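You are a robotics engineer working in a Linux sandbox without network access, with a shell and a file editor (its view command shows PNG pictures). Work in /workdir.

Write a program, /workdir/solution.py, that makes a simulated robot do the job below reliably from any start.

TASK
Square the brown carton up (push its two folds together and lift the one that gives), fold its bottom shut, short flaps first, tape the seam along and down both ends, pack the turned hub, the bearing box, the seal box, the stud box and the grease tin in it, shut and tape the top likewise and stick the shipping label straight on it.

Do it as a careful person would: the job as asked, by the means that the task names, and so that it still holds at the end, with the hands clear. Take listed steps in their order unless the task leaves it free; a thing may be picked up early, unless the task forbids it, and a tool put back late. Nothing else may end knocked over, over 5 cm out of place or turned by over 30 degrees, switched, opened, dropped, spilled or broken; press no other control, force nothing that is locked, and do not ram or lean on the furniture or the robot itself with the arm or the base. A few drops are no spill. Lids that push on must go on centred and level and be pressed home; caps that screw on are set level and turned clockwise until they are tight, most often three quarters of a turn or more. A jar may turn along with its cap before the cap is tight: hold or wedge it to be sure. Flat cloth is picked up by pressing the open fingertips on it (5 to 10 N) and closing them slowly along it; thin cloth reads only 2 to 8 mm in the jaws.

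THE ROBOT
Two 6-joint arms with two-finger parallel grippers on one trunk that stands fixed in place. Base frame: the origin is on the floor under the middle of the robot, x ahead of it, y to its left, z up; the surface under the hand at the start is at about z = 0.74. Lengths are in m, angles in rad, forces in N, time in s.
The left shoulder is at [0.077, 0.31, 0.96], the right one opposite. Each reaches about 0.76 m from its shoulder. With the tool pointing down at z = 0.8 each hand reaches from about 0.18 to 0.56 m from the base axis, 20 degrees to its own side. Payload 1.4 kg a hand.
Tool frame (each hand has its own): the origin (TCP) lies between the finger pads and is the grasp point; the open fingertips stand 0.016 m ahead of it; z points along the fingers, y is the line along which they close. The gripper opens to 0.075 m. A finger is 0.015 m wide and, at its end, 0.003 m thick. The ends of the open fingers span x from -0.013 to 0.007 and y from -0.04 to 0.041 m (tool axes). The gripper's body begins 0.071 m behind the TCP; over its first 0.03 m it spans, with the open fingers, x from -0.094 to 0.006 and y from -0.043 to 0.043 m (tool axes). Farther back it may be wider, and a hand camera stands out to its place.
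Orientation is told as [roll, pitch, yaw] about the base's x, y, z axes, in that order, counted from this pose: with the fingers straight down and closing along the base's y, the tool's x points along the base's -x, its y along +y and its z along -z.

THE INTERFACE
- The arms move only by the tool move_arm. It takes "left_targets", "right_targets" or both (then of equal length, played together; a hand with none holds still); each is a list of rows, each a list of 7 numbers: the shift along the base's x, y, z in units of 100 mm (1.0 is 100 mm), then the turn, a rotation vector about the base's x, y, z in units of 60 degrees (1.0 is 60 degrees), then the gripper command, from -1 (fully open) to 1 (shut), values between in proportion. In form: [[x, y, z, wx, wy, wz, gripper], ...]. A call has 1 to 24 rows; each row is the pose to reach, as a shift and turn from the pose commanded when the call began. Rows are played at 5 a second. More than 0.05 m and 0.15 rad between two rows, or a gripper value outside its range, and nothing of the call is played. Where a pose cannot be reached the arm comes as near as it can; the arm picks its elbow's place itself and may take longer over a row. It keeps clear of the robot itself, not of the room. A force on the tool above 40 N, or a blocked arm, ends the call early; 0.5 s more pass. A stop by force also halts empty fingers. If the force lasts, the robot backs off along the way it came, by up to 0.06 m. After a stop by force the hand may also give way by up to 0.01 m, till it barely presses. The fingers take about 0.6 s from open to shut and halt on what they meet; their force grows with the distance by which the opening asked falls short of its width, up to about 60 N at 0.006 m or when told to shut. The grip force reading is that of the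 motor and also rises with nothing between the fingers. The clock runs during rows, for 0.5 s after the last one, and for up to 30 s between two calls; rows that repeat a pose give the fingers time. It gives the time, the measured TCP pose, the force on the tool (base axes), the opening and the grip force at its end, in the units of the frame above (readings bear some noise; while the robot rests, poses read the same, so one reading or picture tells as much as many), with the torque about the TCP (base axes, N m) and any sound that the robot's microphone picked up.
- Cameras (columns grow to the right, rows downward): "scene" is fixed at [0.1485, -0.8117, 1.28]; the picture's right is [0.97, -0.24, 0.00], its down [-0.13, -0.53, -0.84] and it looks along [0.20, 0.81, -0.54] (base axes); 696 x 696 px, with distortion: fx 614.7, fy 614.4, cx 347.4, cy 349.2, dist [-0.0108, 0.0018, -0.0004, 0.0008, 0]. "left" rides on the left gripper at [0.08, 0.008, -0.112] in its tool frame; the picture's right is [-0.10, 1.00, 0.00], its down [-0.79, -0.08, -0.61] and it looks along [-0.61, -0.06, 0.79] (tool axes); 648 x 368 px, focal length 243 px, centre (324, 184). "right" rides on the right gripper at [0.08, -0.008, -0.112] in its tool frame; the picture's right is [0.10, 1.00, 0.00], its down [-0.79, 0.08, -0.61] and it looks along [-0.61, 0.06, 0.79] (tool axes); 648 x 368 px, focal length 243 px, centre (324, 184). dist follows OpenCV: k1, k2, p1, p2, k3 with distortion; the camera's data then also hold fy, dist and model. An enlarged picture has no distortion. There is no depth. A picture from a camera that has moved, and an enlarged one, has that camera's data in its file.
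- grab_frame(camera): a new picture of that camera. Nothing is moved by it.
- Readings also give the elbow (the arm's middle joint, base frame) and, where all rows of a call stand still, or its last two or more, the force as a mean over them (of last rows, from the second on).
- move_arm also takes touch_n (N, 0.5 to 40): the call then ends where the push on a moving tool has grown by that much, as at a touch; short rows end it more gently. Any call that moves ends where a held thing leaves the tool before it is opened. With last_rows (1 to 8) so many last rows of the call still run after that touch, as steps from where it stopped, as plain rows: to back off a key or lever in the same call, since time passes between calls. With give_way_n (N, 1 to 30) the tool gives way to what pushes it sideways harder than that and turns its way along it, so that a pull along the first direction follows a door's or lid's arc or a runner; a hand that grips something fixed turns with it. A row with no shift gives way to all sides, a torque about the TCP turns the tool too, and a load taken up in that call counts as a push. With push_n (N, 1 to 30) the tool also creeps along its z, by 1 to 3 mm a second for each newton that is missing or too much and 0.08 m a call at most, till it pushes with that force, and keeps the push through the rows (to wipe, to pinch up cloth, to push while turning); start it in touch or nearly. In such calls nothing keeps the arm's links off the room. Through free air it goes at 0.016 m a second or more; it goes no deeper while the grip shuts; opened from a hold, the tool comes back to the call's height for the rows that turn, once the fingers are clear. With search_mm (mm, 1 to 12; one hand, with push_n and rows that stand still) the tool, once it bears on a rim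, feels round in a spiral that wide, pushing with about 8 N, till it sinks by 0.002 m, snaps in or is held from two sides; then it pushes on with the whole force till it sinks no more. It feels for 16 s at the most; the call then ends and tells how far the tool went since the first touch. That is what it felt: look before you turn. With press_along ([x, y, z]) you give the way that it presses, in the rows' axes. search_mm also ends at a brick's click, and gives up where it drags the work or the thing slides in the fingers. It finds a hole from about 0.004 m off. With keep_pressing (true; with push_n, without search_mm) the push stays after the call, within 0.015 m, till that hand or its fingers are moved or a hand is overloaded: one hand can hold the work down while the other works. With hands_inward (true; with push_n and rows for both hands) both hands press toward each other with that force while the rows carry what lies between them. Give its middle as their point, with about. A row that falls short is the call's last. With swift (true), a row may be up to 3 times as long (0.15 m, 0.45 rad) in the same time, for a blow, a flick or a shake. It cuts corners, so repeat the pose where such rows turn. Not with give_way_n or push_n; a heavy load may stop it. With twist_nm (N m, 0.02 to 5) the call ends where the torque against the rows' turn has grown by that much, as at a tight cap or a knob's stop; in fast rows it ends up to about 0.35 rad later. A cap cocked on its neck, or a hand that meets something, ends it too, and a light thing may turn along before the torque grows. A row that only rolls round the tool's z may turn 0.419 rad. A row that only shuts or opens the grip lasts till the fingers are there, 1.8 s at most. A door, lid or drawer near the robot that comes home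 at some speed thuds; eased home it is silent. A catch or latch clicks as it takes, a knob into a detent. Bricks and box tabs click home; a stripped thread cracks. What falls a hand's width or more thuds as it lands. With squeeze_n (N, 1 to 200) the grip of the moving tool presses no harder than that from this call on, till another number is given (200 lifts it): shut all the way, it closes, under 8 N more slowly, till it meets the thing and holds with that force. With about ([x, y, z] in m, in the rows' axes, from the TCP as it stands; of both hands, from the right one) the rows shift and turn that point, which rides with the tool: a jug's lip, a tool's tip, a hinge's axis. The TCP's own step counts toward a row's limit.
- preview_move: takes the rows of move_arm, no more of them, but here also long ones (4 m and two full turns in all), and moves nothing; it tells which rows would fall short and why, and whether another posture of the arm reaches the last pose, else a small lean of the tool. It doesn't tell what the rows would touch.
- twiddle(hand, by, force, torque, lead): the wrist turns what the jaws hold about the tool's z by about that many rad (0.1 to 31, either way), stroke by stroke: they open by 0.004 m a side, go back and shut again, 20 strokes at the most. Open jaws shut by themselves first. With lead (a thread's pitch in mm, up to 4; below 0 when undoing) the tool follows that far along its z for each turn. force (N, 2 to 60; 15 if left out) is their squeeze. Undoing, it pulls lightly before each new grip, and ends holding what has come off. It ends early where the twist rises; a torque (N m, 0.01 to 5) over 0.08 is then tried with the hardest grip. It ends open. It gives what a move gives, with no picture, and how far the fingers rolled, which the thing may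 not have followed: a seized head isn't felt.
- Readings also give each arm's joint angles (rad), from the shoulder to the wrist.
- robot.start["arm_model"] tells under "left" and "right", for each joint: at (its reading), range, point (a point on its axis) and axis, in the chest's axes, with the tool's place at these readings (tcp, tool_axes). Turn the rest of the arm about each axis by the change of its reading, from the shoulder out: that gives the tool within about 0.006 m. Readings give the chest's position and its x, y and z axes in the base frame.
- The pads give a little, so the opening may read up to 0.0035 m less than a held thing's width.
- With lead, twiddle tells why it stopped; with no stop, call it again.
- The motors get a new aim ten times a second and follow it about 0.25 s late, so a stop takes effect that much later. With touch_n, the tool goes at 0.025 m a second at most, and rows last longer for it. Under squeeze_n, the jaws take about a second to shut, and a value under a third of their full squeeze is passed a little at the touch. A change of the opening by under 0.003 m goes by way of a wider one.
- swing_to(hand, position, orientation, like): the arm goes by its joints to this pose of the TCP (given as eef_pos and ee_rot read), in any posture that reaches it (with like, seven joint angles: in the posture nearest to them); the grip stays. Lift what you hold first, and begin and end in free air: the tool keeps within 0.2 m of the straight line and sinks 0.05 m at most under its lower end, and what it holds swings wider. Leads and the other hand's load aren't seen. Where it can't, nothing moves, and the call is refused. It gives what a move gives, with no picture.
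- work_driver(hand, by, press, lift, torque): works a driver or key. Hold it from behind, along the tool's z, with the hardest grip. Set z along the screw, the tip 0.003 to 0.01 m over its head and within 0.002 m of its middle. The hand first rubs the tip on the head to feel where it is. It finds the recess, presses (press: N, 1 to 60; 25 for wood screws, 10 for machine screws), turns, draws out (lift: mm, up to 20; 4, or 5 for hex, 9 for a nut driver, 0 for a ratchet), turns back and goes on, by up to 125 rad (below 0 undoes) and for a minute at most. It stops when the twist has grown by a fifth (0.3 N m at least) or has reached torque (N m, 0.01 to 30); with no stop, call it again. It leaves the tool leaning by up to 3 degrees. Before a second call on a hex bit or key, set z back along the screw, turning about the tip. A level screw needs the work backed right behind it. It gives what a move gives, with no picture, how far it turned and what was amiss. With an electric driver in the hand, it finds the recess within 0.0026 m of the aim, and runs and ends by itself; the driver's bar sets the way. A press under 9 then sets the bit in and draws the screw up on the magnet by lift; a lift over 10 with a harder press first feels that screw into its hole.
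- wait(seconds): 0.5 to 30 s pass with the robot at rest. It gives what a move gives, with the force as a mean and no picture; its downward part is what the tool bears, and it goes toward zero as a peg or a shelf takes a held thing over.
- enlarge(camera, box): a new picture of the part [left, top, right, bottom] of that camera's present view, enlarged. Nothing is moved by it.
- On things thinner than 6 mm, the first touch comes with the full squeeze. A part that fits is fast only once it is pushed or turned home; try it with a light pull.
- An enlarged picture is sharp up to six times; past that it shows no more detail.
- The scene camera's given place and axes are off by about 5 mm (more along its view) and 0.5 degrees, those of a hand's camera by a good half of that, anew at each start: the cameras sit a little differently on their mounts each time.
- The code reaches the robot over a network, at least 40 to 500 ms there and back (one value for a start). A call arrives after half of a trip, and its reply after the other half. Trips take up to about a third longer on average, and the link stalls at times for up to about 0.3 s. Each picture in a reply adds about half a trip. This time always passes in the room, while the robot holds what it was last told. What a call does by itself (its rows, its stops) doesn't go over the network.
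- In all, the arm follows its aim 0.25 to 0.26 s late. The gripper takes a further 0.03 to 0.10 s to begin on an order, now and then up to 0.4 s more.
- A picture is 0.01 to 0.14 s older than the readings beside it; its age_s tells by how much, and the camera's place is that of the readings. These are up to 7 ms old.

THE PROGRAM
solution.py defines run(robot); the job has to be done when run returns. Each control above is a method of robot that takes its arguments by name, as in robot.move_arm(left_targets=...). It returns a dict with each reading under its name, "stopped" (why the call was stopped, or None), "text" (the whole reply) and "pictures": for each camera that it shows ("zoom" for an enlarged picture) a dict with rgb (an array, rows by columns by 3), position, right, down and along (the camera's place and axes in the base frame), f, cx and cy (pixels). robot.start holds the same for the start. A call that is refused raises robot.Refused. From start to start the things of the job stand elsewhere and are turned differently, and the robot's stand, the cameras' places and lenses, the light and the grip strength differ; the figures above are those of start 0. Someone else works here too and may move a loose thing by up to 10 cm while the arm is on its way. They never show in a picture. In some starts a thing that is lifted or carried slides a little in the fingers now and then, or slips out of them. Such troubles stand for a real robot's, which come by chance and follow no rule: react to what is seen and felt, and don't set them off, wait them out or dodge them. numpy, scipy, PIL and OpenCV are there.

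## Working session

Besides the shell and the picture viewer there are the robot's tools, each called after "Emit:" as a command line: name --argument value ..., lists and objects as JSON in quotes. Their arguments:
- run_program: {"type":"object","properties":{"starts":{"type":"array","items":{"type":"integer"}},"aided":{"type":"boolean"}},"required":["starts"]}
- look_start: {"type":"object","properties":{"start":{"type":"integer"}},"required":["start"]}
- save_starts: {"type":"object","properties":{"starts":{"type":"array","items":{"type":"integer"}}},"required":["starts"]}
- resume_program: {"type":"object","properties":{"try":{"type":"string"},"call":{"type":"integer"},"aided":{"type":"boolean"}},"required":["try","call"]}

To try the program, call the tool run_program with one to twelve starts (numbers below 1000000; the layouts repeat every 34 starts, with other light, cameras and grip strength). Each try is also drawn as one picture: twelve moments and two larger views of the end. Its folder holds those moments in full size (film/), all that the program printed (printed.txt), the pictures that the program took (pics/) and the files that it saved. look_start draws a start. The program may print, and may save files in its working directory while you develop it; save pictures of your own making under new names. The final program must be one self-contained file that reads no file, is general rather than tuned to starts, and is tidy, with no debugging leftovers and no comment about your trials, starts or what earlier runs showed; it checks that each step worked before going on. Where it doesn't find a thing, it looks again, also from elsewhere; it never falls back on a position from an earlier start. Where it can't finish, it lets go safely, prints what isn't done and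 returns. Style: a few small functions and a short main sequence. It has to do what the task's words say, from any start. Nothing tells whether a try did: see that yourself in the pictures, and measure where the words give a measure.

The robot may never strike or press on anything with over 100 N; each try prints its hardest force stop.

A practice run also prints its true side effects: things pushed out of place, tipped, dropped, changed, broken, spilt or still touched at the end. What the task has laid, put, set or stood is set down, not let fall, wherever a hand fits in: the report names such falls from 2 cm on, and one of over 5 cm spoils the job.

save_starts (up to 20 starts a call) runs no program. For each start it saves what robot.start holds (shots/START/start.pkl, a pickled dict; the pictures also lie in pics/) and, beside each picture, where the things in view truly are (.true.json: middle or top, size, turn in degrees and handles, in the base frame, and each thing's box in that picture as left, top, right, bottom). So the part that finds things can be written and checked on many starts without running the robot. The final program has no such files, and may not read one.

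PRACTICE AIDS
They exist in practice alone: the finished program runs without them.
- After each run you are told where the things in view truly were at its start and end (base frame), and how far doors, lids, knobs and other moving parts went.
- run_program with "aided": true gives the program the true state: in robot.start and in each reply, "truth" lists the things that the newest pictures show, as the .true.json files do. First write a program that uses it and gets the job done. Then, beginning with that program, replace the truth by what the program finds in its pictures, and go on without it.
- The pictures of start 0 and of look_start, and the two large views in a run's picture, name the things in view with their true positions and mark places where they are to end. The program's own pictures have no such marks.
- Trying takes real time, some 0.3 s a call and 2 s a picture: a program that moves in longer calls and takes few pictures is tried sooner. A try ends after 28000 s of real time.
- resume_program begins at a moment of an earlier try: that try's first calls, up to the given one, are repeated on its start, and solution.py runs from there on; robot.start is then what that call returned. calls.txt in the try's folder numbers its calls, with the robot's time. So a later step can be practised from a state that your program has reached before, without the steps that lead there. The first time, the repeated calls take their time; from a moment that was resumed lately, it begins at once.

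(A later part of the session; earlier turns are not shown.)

```bash
cd /workdir; cat dev/box.py
```

```text
def parked(arm):
    return Aim(arm.shoulder + (0.3, 0.2 * arm.shoulder[1], 0.06), facing(0, 20), OPEN)


def park(rig, *arms):
    rig.travel({arm: parked(arm) for arm in arms})


def arrive(rig, goals):
    before = rig.carton.spot
    rig.arrive(goals, 'carton', lambda: see_carton(rig).spot.off(before) > 0.025)
    return rig.carton


def withdraw(rig):
    """Draw the hands back and up from whatever they touch; a hand that has lost its load counts as empty."""
    for arm in rig.arms:
        if not len(arm.held) or arm.load[0] and arm.width < 0.008:
            arm.work_with(FINGERTIP)
            rig.grasp = rig.grasp if arm is rig.left else None
        back = arm.at + 0.01 * Z - 0.04 * arm.R[:, 2] * (not len(arm.held))
        arm.trim = np.zeros(6)
        with suppress(Upset):
            if not len(arm.held) and arm.aim.grip == SHUT and arm.width > 0.004:
                rig.go(arm, arm.at, grip=jaws(arm.width + 0.02), hold=2)
            rig.follow({arm: [Aim(arm.at), Aim(back), Aim(back + 0.06 * Z)][:3 if arm.at[2] < TABLE + 0.27 else 1]}, speed=0.08)


def until(rig, task, done, step, tries=5):
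    """Repeat a step till it has done its work."""
    for left in range(tries, -1, -1):
        try:
            if done():
                return
            if left:
                step()
        except Upset as trouble:
            log('note', task, trouble)  # DEV
            withdraw(rig)
            see_carton(rig, rig.carton, *rig.carton.variants())
    raise Stuck(f'could not {task}')


def drag_holds(rig, flat, goal):
    """For each arm, where on the flat carton and how a fingertip can drag it; and how easy that is."""
    near, holds, least = rig.others(('table', 'carton', *GOODS)), {}, np.inf
    for arm, places in zip(rig.arms, (((-0.06, 0), (-0.085, -0.04), (-0.085, -0.09)), ((0.17, 0), (0.13, 0)))):
        styles = [(uv, facing(heading(flat.toward(goal, 0.5)(*uv) - arm.shoulder), lean)) for lean in (32, 42, 50, 22, 10) for uv in places]
        holds[arm], ease = rig.easiest(arm, styles, lambda s: [Aim(spot(*s[0], z), s[1], SHUT) for spot in (flat, goal) for z in (0.013, 0.06)], near, 0.2)
        least = min(least, ease)
    return holds, least


def drag_flat(rig, goal):
    """Slide the flat carton under two fingertips."""
    L, R = rig.arms
    flat = rig.carton.base
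    holds = drag_holds(rig, flat, goal)[0]
    pull = lambda uv: 2.5 * (goal(*uv) - flat(*uv)) / max(np.linalg.norm(goal(*uv) - flat(*uv)), 0.02)
    aims = lambda spot, z, press=0, drag=0: {
        arm: Aim(spot(*uv, z), faced, SHUT, drag * pull(uv) - press * Z) for arm, (uv, faced) in holds.items()}
    both = lambda steps, **how: rig.follow({arm: [step[arm] for step in steps] for arm in holds}, **how)
    flat = arrive(rig, aims(flat, 0.06)).base
    both([aims(flat, 0.03)])
    rig.settle(L, R)
    both([aims(flat, 0.013), aims(flat, 0.013, 6)], speed=0.06, hold=1)
    both([aims(flat.toward(goal, s), 0.013, 6, 1) for s in np.linspace(0, 1, 6)], speed=0.07, hold=1)
    for _ in range(2):
        for arm in holds:
            rig.steer(arm, X, Y)
        both([aims(goal, 0.013, 6, 1)], hold=1)
    both([aims(goal, 0.013, 6), aims(goal, 0.016), aims(goal, 0.07)], speed=0.1)
    see_carton(rig, flat_carton(goal), flat_carton(flat))


def opening_hands(rig, flat, gaping):
    """How the left hand is to pin the lip and draw it back, how the right one is to lift the fold, and how easy that is."""
    L, R = rig.arms
    near = rig.others(('table', 'carton'))
    space = {0: room(rig, [flat.block((0.36, 0.27, 0.08), 0.076, 0.013)]) + 0.02}
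    if gaping:
        space = {back: room(rig, [flat.block((0.45, 0.245, 0.15), 0.032, 0.013 - back)]) - 0.02 for back in (0, 0.02, 0.04)}
    pins = [(facing(flat.heading + 90 - off, lean, -90), back) for back in space for off in (15, 25, 35, 45, 55)
            for lean in ((38, 34, 30, 42) if gaping else (28, 24, 33))]
    hooks = [facing(flat.heading + 175, lean, -90) for lean in (38, 33, 28, 23)]

    def eases(pin):
        faced, back = pin
        yield min(space[back], 30 * (flat(0.018, -0.102 - back)[0] - rig.low[0]) - 0.2)
        yield rig.ease(L, Aim(flat(0.018, -0.132, 0.02), faced, SHUT), near)
        yield from (rig.ease(L, Aim(flat(0.018, -0.105 - by), faced, SHUT, -14 * Z), near) for by in {0, back})
    pin, left = best_of(pins, eases, 0.08)
    hook, right = rig.easiest(R, hooks, lambda faced: [Aim(flat(u, -0.03, z), faced, jaws(0.04)) for u, z in ((0.3, 0), (0, 0.09))], near, 0.15)
    return *pin, hook, min(left, right)


def swing_open(rig):
    """Pin the lower flap with the left hand; the right pushes the right fold in and lifts it.

    Of a flat carton only a narrow lip can be pinned, so it is opened a little. Once it gapes, it is drawn
    clear of the things behind it and opened fully."""
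    L, R = rig.arms
    flat, wall = rig.carton.base, rig.carton.wall
    gaping = wall > 5
    arc = lambda angle, r: hinge + r * (sincos(angle)[0] * Z + sincos(angle)[1] * flat.a)
    pin, drawn, hook, ease = opening_hands(rig, flat, gaping)
    log('hook', np.degrees(np.arccos(-hook[2, 2])).round(), 'pin', np.degrees(np.arccos(-pin[2, 2])).round(), heading(pin[:, 2]).round(), drawn, round(ease, 2))  # DEV
    R.work_with(FINGERTIP - 0.02 * Y)
    hinge = flat(0.105, -0.03)
    flat = arrive(rig, {L: Aim(flat(0.018, -0.132, 0.06), pin, SHUT), R: Aim(arc(max(wall - 25, 0), 0.175) + 0.07 * Z, hook, jaws(0.04))}).base
    lip, hinge, n = flat(0.018, -0.132), flat(0.105, -0.03), flat.n
    fold = arc(max(wall - 25, 0), 0.175)
    rig.follow({L: [Aim(lip + 0.02 * Z)], R: [Aim(fold + 0.02 * Z)]}, speed=0.1)
    rig.settle(L, R)
    if gaping:
        lip[2], hinge[2] = rig.floors
        rig.follow({L: [Aim(lip + 0.012 * Z), Aim(lip + 0.028 * n + 0.01 * Z)], R: [Aim(arc(max(wall - 25, 2), 0.175))] * 2}, speed=0.05)
        rig.settle(L, within=0.002)
        lip = lip - drawn * n
        hold = lip + 0.03 * n + 0.002 * Z
        drawing = [Aim(hold + drawn * n, push=-7 * Z), Aim(hold, push=-7 * Z - 1.5 * n)]
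        rig.follow({L: drawing * (drawn > 0) + [Aim(hold, push=-14 * Z)]}, speed=0.03, spin=0.15, hold=1)
    else:
        rig.follow({L: [Aim(lip, push=-2 * Z)], R: [Aim(fold, push=-2 * Z)]}, speed=0.03, hold=1)
        lip[2], hinge[2] = rig.floors = L.at[2], R.at[2]
        rig.follow({L: [Aim(lip + 0.02 * Z), Aim(lip + 0.005 * Z)], R: [Aim(arc(0, 0.175) + 0.025 * Z)] * 2}, speed=0.04)
        rig.settle(L, within=0.001)
        hold = lip + 0.028 * n + 0.002 * Z
        rig.follow({L: [Aim(lip + 0.016 * n + 0.005 * Z), Aim(lip + 0.028 * n, push=n - 3 * Z), Aim(hold, push=n - 13 * Z)]},
                   speed=0.03, spin=0.15, hold=1)
    log('lip height', 1000 * (L.at[2] - lip[2]), rig.floors)  # DEV
    flat = see_carton(rig, rig.carton._replace(spot=rig.carton.spot.moved(0, (L.at - flat(0, -0.114)) @ n))).base
    hinge = flat(0.105, -0.03, hinge[2] - TABLE)
    inward = unit((L.at - arc(0, 0.15)) * (1, 1, 0))
    if gaping:
        steps = [(max(wall - 25, 2), 0.165, 0)] + [(angle, 0.139, 2) for angle in np.arange(max(wall - 10, 4), 66, 5)]
        steps += [(angle, 0.135, 3) for angle in range(70, 141, 10)]
        rig.follow({L: [Aim(hold, push=-14 * Z - 0.7 * push * inward) for _, _, push in steps],
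                    R: [Aim(arc(angle, r), push=push * inward) for angle, r, push in steps]}, speed=0.06, hold=1)
        shot(rig, 'max', flat(0, 0, .05))  # DEV
        rig.robot.wait(seconds=5)
        back = [arc(angle, 0.135) for angle in range(130, 69, -10)] + [arc(60, 0.15), arc(60, 0.17), arc(60, 0.2)]
    else:
        rig.follow({R: [Aim(arc(0, 0.17) + 0.02 * Z), Aim(arc(0, 0.17), push=-Z),
                        Aim(arc(0, 0.143), push=3 * inward - Z)]}, speed=0.04, hold=1)
        hinge = R.at - 0.148 * flat.a
        rig.follow({R: [Aim(arc(angle, 0.145), push=2.5 * inward) for angle in range(5, 36, 5)]}, speed=0.03, hold=5)
        shot(rig, 'gape', flat(0, 0, .05))  # DEV
        back = [arc(15, 0.148), arc(8, 0.165), arc(15, 0.18)]
    rig.follow({R: [Aim(at) for at in back], L: [Aim(hold, push=-13 * Z)] * len(back)}, speed=0.08)
    rig.follow({L: [Aim(L.at + 0.006 * Z - 0.003 * n), Aim(lip + 0.02 * Z), Aim(lip + 0.06 * Z)]}, speed=0.08)
    R.work_with(FINGERTIP)
    see_carton(rig, *map(rig.carton.opened, (75, 45, 15) if gaping else (12, 2)))


def square(rig):
    def step():
        if rig.carton.wall <= 5 and rig.carton.base.off(rig.opening) > 0.02:
            drag_flat(rig, rig.opening)
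        else:
            swing_open(rig)
    until(rig, 'square the carton up', lambda: rig.carton.wall > 62, step, 9)


class Carry:
    """A way to clamp the carton's end walls, lift it, roll it about its length and set it down as the goal shows.

    The left hand's two fingertips turn the carton; the right hand's tip is the pivot. One that stays lying is only slid.
    An open tube is clamped askew, so that the pressure squares it."""

    def __init__(self, rig, carton, goal, lifted=True):
        self.carton, self.goal, self.roll = carton, goal, 90 * (carton.standing != goal.standing)
        self.lift = 0.025 if self.roll else 0.012 * goal.standing * lifted
        overhang = FLAP * sincos(np.clip(-min(carton.flaps[SHORTS]), 0, 90))[0]
        self.away = 0.035 + overhang * (overhang > 0.015)
        marks = [(0, self.away), (1, self.away)] + [(share, 0) for share in np.linspace(0, 1, 7)]
        middle = (carton.spot.heading + goal.spot.heading) / 2
        spins = sorted(range(-105, 121, 15), key=lambda spin: abs(spin - self.roll))
        pivots = lambda way, side: [(way + side * off, lean, spin) for off in (0, 15, 30, 45, 60) for lean in (60, 50, 70) for spin in (0, -45, 45, -90, 90)]
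        styles = ([(0, lean, spin) for spin in spins for lean in (65, 75, 55, 88)] if self.lift else pivots(middle, 1), pivots(middle + 180, -1))
        near = [rig.others(['carton']) + [Block(spot(0, 0, z), spot.R, vec(0.098, 0.14, 0.14))]
                + carton._replace(spot=spot).boards()[4::6] * int(overhang > 0.015)
                for spot, _, z in (self.place(share) for share, _ in marks)]
        self.styles, self.ease = {}, np.inf
        for arm, choices in zip(rig.arms, styles):
            eases = lambda style: (rig.ease(arm, self.aim(arm, style, *mark), blocks) for mark, blocks in zip(marks, near))
            self.styles[arm], ease = best_of(choices, eases, 0.15)
            self.ease = min(self.ease, ease)

    def place(self, share):
        done = np.clip(1.5 * share - 0.25, 0, 1)
        sine, cosine = sincos(self.roll * done)
        height = self.carton.middle * cosine + self.goal.middle * sine + self.lift * min(1, 6 * share, 6 - 6 * share)
        return self.carton.spot.toward(self.goal.spot, done), self.roll * done, height

    def aim(self, arm, style, share, away=0.0, press=0.0):
        spot, turned, z = self.place(share)
        end = -1 if arm.name == 'left' else 1
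        slant, across = sincos(self.carton.wall)[1], turn(spot.a, -turned - 90 * self.carton.standing) @ Z
        askew = (0.008 + 0.03 * slant) * (max(self.carton.flaps) < 45)
        reach = LONG / 2 * spot.a + askew * (across + slant * (share == 0) * spot.a)
        aim = Aim(spot(end * away, 0, z) + end * reach, facing(*style), SHUT, -end * press * unit(reach))
        if end < 0 < self.lift:
            return aim._replace(R=turn(spot.a, style[2] - turned) @ facing(spot.heading, style[1]), grip=jaws(0.06))
        return aim


def carry(rig, goal):
    way, force = Carry(rig, rig.carton, goal), 4.5 if rig.goods else 7
    if way.ease < 0.03:
        way = max(way, Carry(rig, rig.carton, goal, False), key=lambda each: each.ease)
    log('carry', list(way.styles.values()), '%.2f' % way.ease)  # DEV
    both = lambda steps, **how: rig.follow({arm: [way.aim(arm, style, *s) for s in steps] for arm, style in way.styles.items()}, **how)
    way.carton = arrive(rig, {arm: way.aim(arm, style, 0, way.away) for arm, style in way.styles.items()})
    both([(0, 0.02)])
    rig.settle(*rig.arms)
    both([(0, 0.002), (0, 0, force)], speed=0.04, hold=1)
    try:
        both([(share, 0, force) for share in np.linspace(0, 1, 19)[1:]], speed=0.1, spin=0.5, hold=1)
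        shot(rig, 'down', goal.spot(0, 0, .1))  # DEV
        both([(1, 0.002), (1, way.away)], speed=0.05)
    except Upset as trouble:
        log('note carry', trouble)  # DEV
        withdraw(rig)
    see_carton(rig, goal, way.carton)


def bring(rig, station):
    """Have the standing carton at a station, its walls square; they may spring back a little."""
    def step():
        carry(rig, rig.carton._replace(spot=station, wall=90))
        slack.append(12)
    slack = [7]
    until(rig, 'move the carton', lambda: rig.carton.spot.off(station) < 0.03 and abs(rig.carton.wall - 90) < slack[-1], step, 4)


def roll_over(rig, station):
    """Give the carton a quarter turn about its length, so that the side toward the robot comes up."""
    def step():
        goal = rig.carton.rolled(station)
        there, ease = rig.carton._replace(spot=station), Carry(rig, rig.carton, goal).ease
        cramped = rig.carton.spot.off(station) > 0.03 and ease < 0.05 and Carry(rig, rig.carton, there).ease > ease
        carry(rig, there if cramped else goal)
    was = rig.carton.standing
    until(rig, 'turn the carton over', lambda: rig.carton.standing != was, step, 4)


def flap_tip(hinge, out, angle, lever):
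    """A point on a flap that is folded inward by an angle."""
    sine, cosine = sincos(angle)
    return hinge + lever * (cosine * Z - sine * out)


def flap_aim(carton, arm, style, angle, effort=0.85, lever=0.06, long=False):
    """The aim for a fingertip on a short or long flap at an angle; it pushes inward, or outward if the effort is negative."""
    end, (sine, cosine) = carton.spot.a * (-1 if arm.name == 'left' else 1), sincos(angle)
    out, hinge = end, carton.spot(0, 0.008, carton.rim) + 0.107 * end
    way, lean = heading(-end) + style[0], np.interp(angle, (0, 135), (style[1], 30)) if effort >= 0 else style[1] - 18
    if long:
        out, way, lean = np.cross(Z, end), way - 38, style[1] - 5
        hinge = carton.spot(0, 0, carton.rim) + 0.077 * out + 0.02 * end
    force = effort * (angle * effort >= 0) * min(2.5 + 0.058 * abs(angle), 7)
    return Aim(flap_tip(hinge, out, angle, lever), facing(way, lean, style[2]), SHUT, -force * (cosine * out + sine * Z))


def flap_styles(rig, carton, poses):
    """For each arm, how it can take these poses at its flap and how easily; both lean alike where they can."""
    near = rig.others(['carton']) + [carton.spot.block((LONG - 0.01, WIDE - 0.01, carton.rim - 0.05))]
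    styles, leans = {}, [55, 45, 35]
    for arm, offs in ((rig.right, (0, -10, -20, -30, -40)), (rig.left, (0, 10, 20))):
        styles[arm] = rig.easiest(arm, [(off, lean, roll) for off in offs for lean in leans for roll in (0, -20, 20)],
                                  lambda style: [flap_aim(carton, arm, style, *pose) for pose in poses], near, 0.06)
        leans.sort(key=lambda lean: abs(lean - styles[arm][0][1]))
    return styles


def work_flaps(rig, start, ready, bend, dwell, leave, which, outcomes):
    """Bend two opposite flaps at once, so that the pushes cancel, and keep them bent for a while."""
    styles = flap_styles(rig, rig.carton, [ready] + bend[::2])
    log('fold', list(styles.values()))  # DEV
    aims = lambda pose: {arm: flap_aim(rig.carton, arm, style, *pose) for arm, (style, _) in styles.items()}
    both = lambda poses, **how: rig.follow({arm: [aims(pose)[arm] for pose in poses] for arm in rig.arms}, **how)
    arrive(rig, aims(start))
    both([ready], speed=0.12)
    rig.settle(*rig.arms)
    both(bend, speed=0.06, spin=0.3, hold=1)
    rig.robot.wait(seconds=dwell)
    shot(rig, 'max', rig.carton.spot(0, 0, .1))  # DEV
    both(leave, speed=0.1)
    see_carton(rig, *(rig.carton.bent(which, angle) for angle in outcomes))


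def spread(rig, which, farthest, effort):
    """Bend the short or the long flaps outward."""
    bring(rig, rig.folding)
    first, idle = max(*rig.carton.flaps[which], 0), -1e-3
    pose = lambda angle, effort=idle, lever=0.06: (angle, effort, lever, which == LONGS)
    bend = [pose(angle, -effort, np.interp(angle, (-30, 0), (0.052, 0.06))) for angle in np.linspace(first, farthest, 6)]
    leave = [pose(angle) for angle in np.linspace(farthest + 30, 10, 3)] + [pose(10, lever=0.11)]
    work_flaps(rig, pose(first + 20, lever=0.11), pose(first + 30), bend, 2, leave, which, (farthest + 38, farthest / 8))


def fold_short(rig):
    """The short flaps spring back, so they are folded well past level."""
    bring(rig, rig.folding)
    first = min(rig.carton.flaps[1], rig.carton.flaps[3], 0)
    work_flaps(rig, (first - 15, 0, 0.11), (first - 25,), [(angle,) for angle in (*np.arange(first, 55, 15), 60, 80, 100, 120, 140)],
               6, [(120, 0), (90, 0), (60, 0), (30, 0), (15, 0, 0.1)], SHORTS, (88, 60, 20, -10))


def long_aim(hinge, out, style, angle, lever=0.06):
    aside = np.interp(angle, (50, 90), (0, 0.025)) * np.cross(Z, out)
    faced = facing(heading(-out) + style[0], np.interp(angle, (0, 70), (style[1], 42)), style[2])
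    return Aim(flap_tip(hinge, out, angle, lever) + aside, faced, SHUT)


def long_styles(rig, carton):
    near = rig.others(['carton']) + [carton.spot.block((LONG - 0.01, WIDE - 0.01, carton.middle))]
    aims = lambda side: lambda style: [long_aim(carton.spot(0, 0.08 * side, carton.rim), side * carton.spot.n, style, angle) for angle in (-25, 30, 90)]
    styles = [(off, lean, roll) for off in (45, 55, 65, 35) for lean in (55, 45, 65) for roll in (0, -20, 20)]
    return {arm: rig.easiest(arm, styles, aims(side), near, 0.06) for arm, side in zip(rig.arms, (1, -1))}


def fold_long(rig):
    """Crease the far flap while the right hand backs the carton, then the near one while the left holds it down."""
    L, R = rig.arms
    bring(rig, rig.taping)
    styles, box = long_styles(rig, rig.carton), rig.carton.spot
    log('fold', list(styles.values()))  # DEV
    n, outs = box.n, {L: box.n, R: -box.n}
    hinges_of = lambda carton: {arm: carton.spot(0, 0, carton.rim + 0.003) + 0.08 * out for arm, out in outs.items()}
    aim = lambda arm, *pose: long_aim(hinges[arm], outs[arm], styles[arm][0], *pose)
    backing = lambda *pose: aim(R, *pose)._replace(R=facing(box.heading + 110, 55))

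    def fold(worker, helper, hold, give, angle):
        out, force, lever, start = outs[worker], 4.5, 0.055, hinges[worker] - (helper.at @ n) * n
        for _ in range(8):
            sine, cosine = sincos(min(angle + 14, 90))
            hinge = lambda: start + (helper.at @ n) * n - give * (0.3 + 0.7 * sincos(angle)[1]) * out
            hinges[worker] = hinge()
            rig.follow({worker: [aim(worker, min(angle + 22, 90), lever)._replace(push=-force * (cosine * out + sine * Z))],
                        helper: [hold._replace(push=hold.push + force * cosine * out)]}, speed=0.06, hold=1)
            reach = worker.at - hinge()
            before, angle, radius = angle, max(np.degrees(np.arctan2(-reach @ out, reach[2])), 0), np.hypot(reach @ out, reach[2])
            log('note %.0f %.0f r%.3f' % (angle, force, radius))  # DEV
            if radius > 0.088:
                raise Upset('the finger has slipped off the flap')
            if angle > 80:
                return
            force = min(force + (2 if angle < before + 10 else 0.8), 13)
            lever = np.clip(lever + 0.6 * (0.058 - radius), 0.035, 0.06)

    hinges, (near, far) = hinges_of(rig.carton), np.clip(rig.carton.flaps[LONGS], 0, 55)
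    hinges = hinges_of(arrive(rig, {L: aim(L, far - 15, 0.11), R: backing(-50, 0.05)}))
    rig.follow({L: [aim(L, far - 25)], R: [backing(-45, 0.035)]}, speed=0.12)
    rig.settle(L, R)
    sine, cosine = sincos(far)
    rig.follow({L: [aim(L, far, 0.055)._replace(push=-2 * (cosine * n + sine * Z))],
                R: [backing(near, 0.025)._replace(push=2 * cosine * n)]}, speed=0.05, hold=1)
    hinges[L] = hinges[L] + ((R.at - R.aim.at) @ n) * n
    fold(L, R, Aim(R.aim.at), 0.014, far)
    hinges[R] = hinges[L] - 0.16 * n
    pin = aim(L, 90)._replace(at=L.at, push=-(13 if rig.carton.flaps[4] > 45 else 10) * Z)
    rig.follow({L: [pin] * 2, R: [backing(-40, 0.045), aim(R, near - 15)]}, speed=0.08)
    fold(R, L, pin, 0.006, near)
    rig.robot.wait(seconds=4)
    shot(rig, 'folded', box(0, 0, .15), .35)  # DEV
    rig.follow({arm: [aim(arm, *pose) for pose in ((75,), (50,), (20, 0.1))] for arm in rig.arms}, speed=0.1)
    see_carton(rig, *(rig.carton.bent(LONGS, angles) for angles in ((50, 50), (10, 50), (10, 10))))


def fold_shorts(rig):
    """Long flaps that lean in bar the way of short ones that stand out, so they are spread first."""
    def step():
        if min(rig.carton.flaps[SHORTS]) < -6 and max(rig.carton.flaps[LONGS]) > 1.5 - 2 * len(tried):
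            spread(rig, LONGS, -45, 0.85)
        tried.append(True)
        fold_short(rig)
    tried = []
    until(rig, 'fold the short flaps', lambda: min(rig.carton.flaps[SHORTS]) > 79, step)


def fold_longs(rig):
    until(rig, 'fold the long flaps', lambda: min(rig.carton.flaps[LONGS]) > 41, lambda: fold_long(rig), 4)
```

```bash
cd /workdir; cat dev/core.py dev/rig.py
```

```text
from collections import namedtuple
from contextlib import contextmanager, suppress
from copy import copy

import numpy as np
import cv2
from scipy.ndimage import map_coordinates, uniform_filter1d
from scipy.sparse.csgraph import shortest_path
from scipy.spatial import ConvexHull
from scipy.spatial.transform import Rotation as Rot

TABLE = 0.74
DOWN = np.diag([-1.0, 1.0, -1.0])
X, Y, Z = np.eye(3)
OPEN, SHUT = -1.0, 1.0
FINGERTIP, WRIST, NO_LOAD = 0.016 * Z, 0.0437 * X + 0.1665 * Z, (0.0, np.zeros(3))
Aim = namedtuple('Aim', 'at R grip push', defaults=(None, None, None, np.zeros(3)))
Block = namedtuple('Block', 'at R half')
GRID = np.mgrid[-1:1:7j, -1:1:5j, -1:1:3j].reshape(3, -1).T
STIFFNESS, MOST_GIVE = np.array([80.0, 80.0, 80.0, 10.0, 10.0, 10.0]), 0.095


def vec(*a):
    return np.array(a, float)


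def unit(v):
    return np.asarray(v, float) / np.linalg.norm(v)


def turn(axis, degrees):
    return Rot.from_rotvec(unit(axis) * np.radians(degrees)).as_matrix()


def rotvec(matrix):
    return Rot.from_matrix(matrix).as_rotvec()


def facing(heading, lean, roll=0.0):
    """Tool axes: fingers leaning from straight down toward a heading, rolled about themselves (degrees)."""
    return turn(Z, heading) @ turn(Y, -lean) @ turn(Z, roll) @ DOWN


def heading(v):
    return np.degrees(np.arctan2(v[1], v[0]))


def sincos(degrees):
    return np.sin(np.radians(degrees)), np.cos(np.radians(degrees))


def gap(balls, blocks):
    """The least distance between balls (x, y, z, radius) and blocks; less than zero where they overlap."""
    at, R, half = map(np.array, zip(*blocks))
    beyond = np.abs((balls[:, :3] - at[:, None]) @ R) - half[:, None]
    return float((np.linalg.norm(np.maximum(beyond, 0), axis=2) + np.minimum(beyond.max(axis=2), 0) - balls[:, 3]).min())


def clearance(blocks, others):
    """The least distance between two sets of blocks."""
    dots = lambda some: np.pad(np.vstack([at + (GRID * half) @ R.T for at, R, half in some]), ((0, 0), (0, 1)))
    return min(gap(dots(blocks), others), gap(dots(others), blocks))


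def best_of(choices, ease, enough):
    """The first choice that is easy enough, or else the easiest; and its ease."""
    best, found = -np.inf, None
    for choice in choices:
        least = enough
        for value in ease(choice):
            least = min(least, value)
            if least <= best:
                break
        if least > best:
            best, found = least, choice
        if best >= enough:
            break
    return found, best


class Spot:
    """A place on the table with a heading: u runs along it (a), v to its left (n), z up."""

    def __init__(self, at, degrees):
        self.at, self.heading, self.R = vec(at[0], at[1], TABLE), float(degrees), turn(Z, degrees)
        self.a, self.n = self.R[:, 0], self.R[:, 1]

    def __call__(self, u=0.0, v=0.0, z=0.0):
        return self.at + self.R @ (u, v, z)

    def block(self, size, u=0.0, v=0.0):
        return Block(self(u, v, size[2] / 2), self.R, vec(*size) / 2)

    def moved(self, u=0.0, v=0.0, degrees=0.0):
        return Spot(self(u, v), self.heading + degrees)

    def off(self, other):
        """How far apart two spots are, counting a turn by what it does 0.1 m from the middle."""
        return np.linalg.norm(self.at - other.at) + 0.1 * np.linalg.norm(self.a - other.a)

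    def toward(self, other, share):
        return Spot(self.at + share * (other.at - self.at), self.heading + share * (other.heading - self.heading))


def jaws(width):
    """Gripper command for an opening in metres."""
    return float(np.clip(1 - 2 * width / 0.075, -1, 1))


def hand_balls(width):
    """Balls that fill a hand, in its own axes; the last two are the fingertips."""
    body = [(-0.044, 0, -0.167, 0.038), (-0.044, 0, -0.125, 0.034), (0.08, 0, -0.112, 0.019), (0.035, 0, -0.112, 0.012)]
    body += [(x, y, -0.086, 0.02) for x in (-0.077, -0.044, -0.011) for y in (-0.026, 0.026)]
    fingers = ((-0.06, 0.01, -0.06, 0.015), (-0.012, 0.01, -0.055, 0.016), (-0.03, 0.005, -0.03, 0.011),
               (-0.005, 0.003, -0.02, 0.011), (-0.003, -0.003, 0.009, 0.007))
    return np.array(body + [(x, side * (width / 2 + out), z, r) for x, out, z, r in fingers for side in (1, -1)])


class Arm:
    """One arm: its readings, the pose last commanded and its kinematics."""

    def __init__(self, name, start):
        self.name = name
        model = start['arm_model'][name]
        real = [0, 1, 3, 4, 5, 6]
        chest, axes = vec(*start['chest position']), np.array(start['chest axes']).T
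        self.zero = np.array(model['at'])[real]
        self.limits = np.array(model['range'])[real]
        self.points = np.array(model['point'])[real] @ axes.T + chest
        self.axes = np.array([unit(a) for a in np.array(model['axis'])[real] @ axes.T])
        self.home = (axes @ model['tcp'] + chest,
                     Rot.from_matrix(axes @ np.array(model['tool_axes']).T).as_matrix())
        self.shoulder = vec(*self.points[0, :2], self.points[1, 2])
        self.offset, self.shift = np.zeros(6), np.zeros(3)
        self.read(start)
        self.tip, self.load, self.held, self.trim = FINGERTIP, NO_LOAD, np.zeros((0, 4)), np.zeros(6)
        self.reset(jaws(self.width))

    def read(self, reply):
        get = lambda key: np.array(reply[self.name + '_' + key], float)
        self.told = get('eef_pos'), Rot.from_euler('xyz', get('ee_rot')).as_matrix() @ DOWN
        self.force, self.width = get('force'), float(get('width'))
        self.readings = get('joint angles')[[0, 1, 3, 4, 5, 6]]
        self.q = self.readings + self.offset
        self.p, self.R = self.turned(self.told[0] + self.shift, self.told[1], self.readings, self.offset)

    def chain(self, q):
        """Tool pose, and each joint's point and axis, at these joint angles."""
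        R, t, points, axes = np.eye(3), self.shift, [], []
        for point, axis, angle in zip(self.points, self.axes, q - self.zero):
            points.append(R @ point + t)
            axes.append(R @ axis)
            step = cv2.Rodrigues(axis * angle)[0]
            t = t + R @ (point - step @ point)
            R = R @ step
        return R @ self.home[0] + t, R @ self.home[1], np.array(points), np.array(axes)

    @property
    def ends(self):
        """The true angles at which the joints' readings reach their limits."""
        return self.limits + self.offset[:, None]

    def levers(self, q):
        """How the tool shifts and turns with each joint."""
        p, _, points, axes = self.chain(q)
        return np.cross(axes, p - points).T, axes.T

    def turned(self, p, R, q, by):
        """A pose near the joint angles q, after the joints have turned by so much."""
        (here, faced), (there, turned) = self.chain(q)[:2], self.chain(q + by)[:2]
        return p + there - here, turned @ faced.T @ R

    def solve(self, p, R):
        """Joint angles for a pose, and how far (rad) the nearest joint stays from its end."""
        x, z = R[:, 0], R[:, 2]
        wrist = p - R @ WRIST - self.shoulder - self.shift
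        swing = np.arctan2(wrist[1], wrist[0])
        out = vec(np.cos(swing), np.sin(swing), 0)
        pitch = np.arctan2(-z[2], z @ out)
        far, high = wrist @ out - 0.0738 * np.cos(pitch) - 0.02, wrist[2] + 0.0738 * np.sin(pitch)
        stretch = (far ** 2 + high ** 2 - 0.264 ** 2 - 0.2522 ** 2) / (2 * 0.264 * 0.2522)
        bend = np.arccos(np.clip(stretch, -1, 1))
        upper = np.arctan2(high, far) + np.arctan2(0.2522 * np.sin(bend), 0.264 + 0.2522 * np.cos(bend))
        side = np.sin(pitch) * out + np.cos(pitch) * Z
        mirror = np.sign(self.axes[0, 2])
        q = vec(mirror * swing, np.pi / 2 - upper, bend + 0.2402, pitch + upper - bend - 0.2402,
                np.pi / 2 - mirror * np.arcsin(np.clip(z @ np.cross(Z, out), -1, 1)),
                mirror * np.arctan2(np.cross(x, side) @ z, -side @ x))
        room = min((q - self.ends[:, 0]).min(), (self.ends[:, 1] - q).min(), bend - self.offset[2] - 0.15)
        return q, float(room if stretch < 1 else 1 - stretch - 0.15)

    def balls(self, q, grip):
        """Balls that fill the arm and what it holds; the last two are the fingertips."""
        p, R, points, _ = self.chain(q)
        wrist = p - R @ WRIST
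        links = np.vstack([np.linspace(points[2], points[3], 5), (points[3] + points[4]) / 2, wrist + 0.065 * unit(points[4] - wrist)])
        hand = np.vstack([self.held, hand_balls(0.0375 * (1 - grip))])
        return np.vstack([np.c_[links, [0.04] * 6 + [0.034]], np.c_[p + hand[:, :3] @ R.T, hand[:, 3]]])

    def body(self, q, grip):
        """The same balls, with those of the upper arm before them."""
        points = self.chain(q)[2]
        return np.vstack([np.c_[np.linspace(points[1], points[2], 6)[:5], np.full(5, 0.04)], self.balls(q, grip)])

    def confined(self, q, margin=0.0):
        return np.clip(q, *(self.ends + (margin, -margin)).T)

    def reachable(self, aim):
        """The aim with the tool turned as little as it takes to bring it within reach."""
        R = aim.R
        for _ in range(40):
            p = aim.at - R @ self.tip
            q, room = self.solve(p, R)
            if room >= 0.03:
                break
            if q[2] - self.offset[2] < 0.43:
                R = turn(np.cross(R[:, 2], aim.at - self.shoulder), 2) @ R
            else:
                R = self.chain(self.confined(q, 0.035))[1]
        return aim._replace(R=R)

    def tool(self, aim):
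        """The tool's pose for an aim of the working tip."""
        return aim.at - aim.R @ self.tip, aim.R

    def bias(self, aim, q):
        """How far from the angles q of an aim the joints must be sent, for their offsets and their give under load and push."""
        p, R = self.tool(aim)
        points, axes = self.chain(q)[2:]
        loads = ((self.load[0] * Z, p + R @ self.load[1]), (aim.push, aim.at))
        give = sum(np.cross(axes, at - points) @ force for force, at in loads) / STIFFNESS
        give = give / max(np.linalg.norm(give @ np.cross(axes, p - points)) / MOST_GIVE, 1)
        return self.confined(q + give, 0.015) - self.offset - q

    def command(self, aim):
        """The pose to command for an aim."""
        q = self.confined(self.solve(*self.tool(aim))[0])
        p, R = self.turned(*self.tool(aim), q, self.bias(aim, q))
        return p - self.shift + self.trim[:3], Rot.from_rotvec(self.trim[3:]).as_matrix() @ R

    def work_with(self, tip, load=NO_LOAD, held=()):
        """From now on aims place this point of the tool; load is a weight and where it hangs, held its balls."""
        self.aim = self.aim._replace(at=self.aim.at + self.aim.R @ (tip - self.tip))
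        self.tip, self.load, self.held = tip, load, np.reshape(held, (-1, 4))

    def reset(self, grip):
        self.aim, self.sent = Aim(self.at, self.R, grip), self.told

    @property
    def at(self):
        return self.p + self.R @ self.tip


class Camera:
    """A picture with the place of the camera that took it."""

    def __init__(self, picture):
        self.rgb = np.asarray(picture['rgb'])
        self.at = np.array(picture['position'], float)
        axes = np.array([picture[k] for k in ('right', 'down', 'along')], float).T
        self.R = Rot.from_matrix(axes).as_matrix()
        self.K = np.array([[picture['f'], 0, picture['cx']],
                           [0, picture.get('fy', picture['f']), picture['cy']], [0, 0, 1.0]])
        self.dist = np.array(picture.get('dist', np.zeros(5)), float)

    def project(self, points):
        points = np.asarray(points, float)
        c = (points.reshape(-1, 3) - self.at) @ self.R
        x, y = (c[:, :2] / np.maximum(c[:, 2:], 1e-4)).T
        k1, k2, p1, p2, k3 = self.dist
        r2 = np.minimum(x * x + y * y, 4.0)
        gain = 1 + r2 * (k1 + r2 * (k2 + r2 * k3))
        u = x * gain + 2 * p1 * x * y + p2 * (r2 + 2 * x * x)
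        v = y * gain + p1 * (r2 + 2 * y * y) + 2 * p2 * x * y
        uv = np.c_[u, v] * np.diag(self.K)[:2] + self.K[:2, 2] - 0.5
        return uv.reshape(points.shape[:-1] + (2,))

    def rays(self, pixels):
        pixels = np.asarray(pixels, float).reshape(-1, 1, 2) + 0.5
        flat = cv2.undistortPoints(pixels, self.K, self.dist).reshape(-1, 2)
        return np.c_[flat, np.ones(len(flat))] @ self.R.T

    def on_plane(self, pixels, z):
        rays = self.rays(pixels)
        return self.at + rays * ((z - self.at[2]) / rays[:, 2])[:, None]
class Stuck(Exception):
    """A step that cannot be done."""


class Upset(Stuck):
    """A step that went amiss and may be tried again."""


def blend(a, b, share):
    """The aim that share of the way from aim a to aim b."""
    R = Rot.from_rotvec(share * rotvec(b.R @ a.R.T)).as_matrix() @ a.R
    return Aim(a.at + share * (b.at - a.at), R, b.grip, a.push + share * (b.push - a.push))


def after(last, aim):
    """An aim in which what was left out stays as it was."""
    return Aim(*(old if new is None else new for old, new in zip(last, aim)))


def steps_between(a, b, speed, spin):
    """How many rows it takes from one pose to another."""
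    return int(np.ceil(5 * max(np.linalg.norm(b[0] - a[0]) / speed,
                               np.linalg.norm(rotvec(b[1] @ a[1].T)) / spin, 0.01)))


class Rig:
    """Both arms and the cameras."""

    def __init__(self, robot):
        self.robot = robot
        self.left, self.right = Arm('left', robot.start), Arm('right', robot.start)
        self.arms = (self.left, self.right)
        self.reply, self.eyes, self.goods, self.grasp, self.gun_home = robot.start, Eyes(robot, self.arms), {}, None, None
        self.blocks = {'table': Block(vec(0.6, 0, TABLE - 0.1), np.eye(3), vec(0.4, 1, 0.1)),
                       'bench': Block(vec(0, 0, 0.77), np.eye(3), vec(0.165, 0.48, 0.1))}

    def note(self, reply):
        self.reply = reply
        for arm in self.arms:
            arm.read(reply)
        return reply

    def play(self, aims, **options):
        """Play equally many aims for one or both arms as rows; a call that ends early is an upset."""
        rows, last = {arm: [] for arm in aims}, {arm: arm.sent for arm in aims}
        for step in zip(*aims.values()):
            step = [arm.reachable(aim) for arm, aim in zip(aims, step)]
            sent = {arm: arm.command(aim) for arm, aim in zip(aims, step)}
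            count = max(steps_between(last[arm], sent[arm], 0.245, 0.74) for arm in aims)
            for arm, aim in zip(aims, step):
                ends = [Aim(*pose, aim.grip, aim.push) for pose in (last[arm], sent[arm])]
                rows[arm] += [(blend(*ends, (k + 1) / count), aim) for k in range(count)]
            last = sent
        for first in range(0, len(rows[arm]), 24):
            targets = {arm.name + '_targets': [
                [*((row.at - arm.sent[0]) * 10).tolist(), *(rotvec(row.R @ arm.sent[1].T) / np.radians(60)).tolist(),
                 row.grip] for row, _ in part[first:first + 24]] for arm, part in rows.items()}
            reply = self.note(self.robot.move_arm(**targets, **options))
            for arm, part in rows.items():
                row, arm.aim = part[first:first + 24][-1]
                arm.sent = row[:2]
                self.trace(arm, reply)  # DEV
            trouble = reply['stopped'] or next((key for key in reply if 'out of reach' in key or 'leant on' in key), None)
            if trouble:
                for arm in self.arms if reply['stopped'] else rows:
                    self.relax(arm)
                raise Upset(trouble)

    def relax(self, arm):
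        """Command an arm to stand where it is, so that the next rows start from a known pose."""
        with suppress(self.robot.Refused):
            angles = Rot.from_matrix(arm.told[1] @ DOWN).as_euler('xyz')
            told = arm.told
            self.note(self.robot.swing_to(hand=arm.name, position=arm.told[0].tolist(), orientation=angles.tolist(),
                                          like=np.insert(arm.readings, 2, 0).tolist()))
        arm.reset(arm.aim.grip)
        arm.sent, arm.trim = told, np.zeros(6)
        self.trace(arm, self.reply)  # DEV

    def follow(self, paths, speed=0.2, spin=0.7, hold=0, **options):
        """Move arms together in straight lines through equally many aims each."""
        aims = {arm: [arm.aim] for arm in paths}
        for step in zip(*paths.values()):
            legs = {arm: (aims[arm][-1], after(aims[arm][-1], to)) for arm, to in zip(paths, step)}
            count = max(steps_between(arm.command(a), arm.command(b), speed, spin) for arm, (a, b) in legs.items())
            for arm, (a, b) in legs.items():
                aims[arm] += [blend(a, b, (k + 1) / count) for k in range(count)]
        self.play({arm: part[1:] + part[-1:] * hold for arm, part in aims.items()}, **options)

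    def others(self, but=()):
        return [block for name, block in self.blocks.items() if name not in but]

    @contextmanager
    def ignoring(self, names):
        known, self.blocks = self.blocks, {name: block for name, block in self.blocks.items() if name not in names}
        yield
        self.blocks = known

    def ease(self, arm, aim, blocks):
        """How freely an arm stands at an aim: the room of its joints (rad) or of its body (dm), whichever is less."""
        q, room = arm.solve(*arm.tool(aim))
        if room < 0:
            return room
        sent = arm.balls(q + arm.bias(aim, q) if aim.push.any() else q - arm.offset, aim.grip) - np.r_[arm.shift, 0]
        return min(room, 10 * gap(arm.balls(q, aim.grip)[:-2], blocks), 10 * gap(sent, [self.blocks['bench']]))

    def easiest(self, arm, styles, aims, blocks, enough):
        """Of several styles, each of which gives some aims, the first easy enough or else the easiest; and its ease."""
        return best_of(styles, lambda style: (self.ease(arm, aim, blocks) for aim in aims(style)), enough)

    def partner(self, arm, margin=0.0):
        """Blocks that fill the other arm."""
        other = self.arms[arm is self.left]
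        balls = other.body(other.q, SHUT)[1:len(other.held) + 22:2]
        return [Block(ball[:3], np.eye(3), np.full(3, ball[3] + margin)) for ball in balls]

    def apart(self, *aims):
        """How far (dm) the two arms stay from each other at their aims."""
        left, right = (arm.body(arm.solve(*arm.tool(aim))[0], aim.grip) for arm, aim in zip(self.arms, aims))
        return 10 * (np.linalg.norm(left[:, None, :3] - right[:, :3], axis=2) - left[:, 3:] - right[:, 3]).min()

    def route(self, arm, goal, margin):
        """Joint angles that lead an arm round the known things and the other arm to a goal."""
        blocks = self.others() + self.partner(arm, margin)
        ends = (arm.aim, goal)
        vias = [arm.reachable(aim._replace(at=aim.at + up * Z - back * aim.R[:, 2]))
                for aim in ends for up, back in ((0.05, 0), (0.11, 0), (0.18, 0), (0.02, 0.06), (0.1, 0.08))]
        midway = blend(*ends, 0.5)
        vias += [arm.reachable(aim._replace(at=midway.at + up * Z)) for aim, up in ((midway, 0.02), (midway, 0.07), (goal, 0.01), (arm.aim, 0.01))]
        vias += [Aim(arm.shoulder + (x, y, 0.08), facing(np.degrees(np.arctan2(y, x)), 35))
                 for x, y in ((0.36, 0), (0.3, -0.2), (0.3, 0.2))]
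        nodes = np.array([arm.confined(arm.solve(*arm.tool(aim))[0], 0.03) for aim in (*ends, *vias)])
        room = lambda q: gap(arm.balls(q, goal.grip), blocks)
        need = np.minimum([room(q) - 0.003 for q in nodes[:2]], 0.025)
        length = np.linalg.norm((nodes[:, None] - nodes) * (2, 2, 2, 1, 1, 0.5), axis=2) + 0.2
        cost = length + [2 * arm.load[0] * (arm.chain(q)[0][2] - TABLE) ** 2 for q in nodes]
        tried = set()
        while True:
            before = shortest_path(cost, indices=1, return_predecessors=True)[1]
            way = [0]
            while way[-1] != 1:
                way.append(before[way[-1]])
            fresh = [leg for leg in zip(way, way[1:]) if leg not in tried]
            if not fresh:
                return nodes[way]
            for i, j in fresh:
                tried |= {(i, j), (j, i)}
                steps = np.linspace(nodes[i], nodes[j], int(length[i, j] / 0.1) + 2)
                wanted = np.min([need[k] + 0.06 * np.linalg.norm(steps - nodes[k], axis=1) for k in (0, 1)], axis=0)
                lack = (np.minimum(wanted, 0.025) - [room(q) for q in steps]).max()
                cost[(i, j), (j, i)] += 2000 * max(lack, 0)

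    def lead(self, arm, goal, margin):
        """Move an arm through free air by its joints, which keeps the way within reach."""
        way = self.route(arm, goal, margin)
        poses = [arm.chain(q)[:2] for a, b in zip(way, way[1:])
                 for q in np.linspace(a, b, int(np.abs((b - a) * (1.4, 1.4, 1.4, 1, 1, 1)).max() / 0.13) + 2)[1:]]
        arm.trim = np.zeros(6)
        self.play({arm: [Aim(p + R @ arm.tip, R, goal.grip) for p, R in poses[:-1]] + [goal]})

    def sidestep(self, arm):
        """Shift an arm that has come too near the trunk or the other arm to where it has more room."""
        robot, things, grip = self.partner(arm, 0.055) + [self.blocks['bench']], self.others(), arm.aim.grip
        need = min(gap(arm.balls(arm.q, grip), things), 0.01)

        def room(aim):
            q, joints = arm.solve(*arm.tool(aim))
            return gap(arm.balls(q, grip), robot) + 10 * min(gap(arm.balls(q, grip), things) - need, 0) + min(joints - 0.03, 0)
        if gap(arm.balls(arm.q, grip), robot) < 0.02 and not arm.aim.push.any():
            with suppress(Upset):
                self.follow({arm: [max((Aim(arm.at + 0.05 * way, arm.aim.R) for way in BALL), key=room)]}, speed=0.1)

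    def travel(self, goals):
        """Bring arms to their goals, one after the other."""
        goals = {arm: arm.reachable(after(arm.aim, goal)) for arm, goal in goals.items()}
        crowded = lambda arm: -gap(arm.balls(arm.solve(*arm.tool(goals[arm]))[0], SHUT), self.partner(arm))
        for margin in (0.01, 0.04, 0.06, 0.07):
            try:
                for arm in sorted(goals, key=crowded):
                    if not all(map(np.allclose, goals[arm], arm.aim)):
                        self.lead(arm, goals[arm], margin)
                return
            except Upset as trouble:
                if margin > 0.06 or 'out of reach' not in str(trouble):
                    raise
                for arm in self.arms:
                    self.sidestep(arm)

    def arrive(self, goals, what, has_moved):
        """Bring hands near a thing and look whether it still stands where it stood, which may take them away again."""
        self.travel(goals)
        if has_moved():
            raise Upset(f'the {what} has been moved')
        self.travel(goals)

    def go(self, arm, at=None, R=None, grip=None, push=np.zeros(3), **options):
        self.follow({arm: [Aim(at, R, grip, push)]}, **options)

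    def shift(self, arm, by, **options):
        self.go(arm, arm.aim.at + by, **options)

    def steer(self, arm, *ways):
        """Allow, in the next moves, for how far an arm has strayed along directions in which nothing holds it."""
        arm.trim = arm.trim + 0.7 * np.r_[sum(((arm.aim.at - arm.at) @ way) * way for way in ways), np.zeros(3)]

    def settle(self, *arms, within=0.0015, tries=3):
        """Take out sag and friction, so that arms in free air stand where they were sent."""
        for done in range(tries):
            off = {arm: np.r_[arm.tool(arm.aim)[0] - arm.p, rotvec(arm.aim.R @ arm.R.T)] for arm in arms}
            off = {arm: error for arm, error in off.items()
                   if np.linalg.norm(error[:3]) > within or np.linalg.norm(error[3:]) > 0.025}
            if not off:
                return
            for arm, error in off.items():
                if done and np.linalg.norm(error[:3]) > 0.016:
                    raise Upset(f'the {arm.name} hand is held up')
                arm.trim = arm.trim + 0.8 * error
            self.play({arm: [arm.aim] for arm in off})
```

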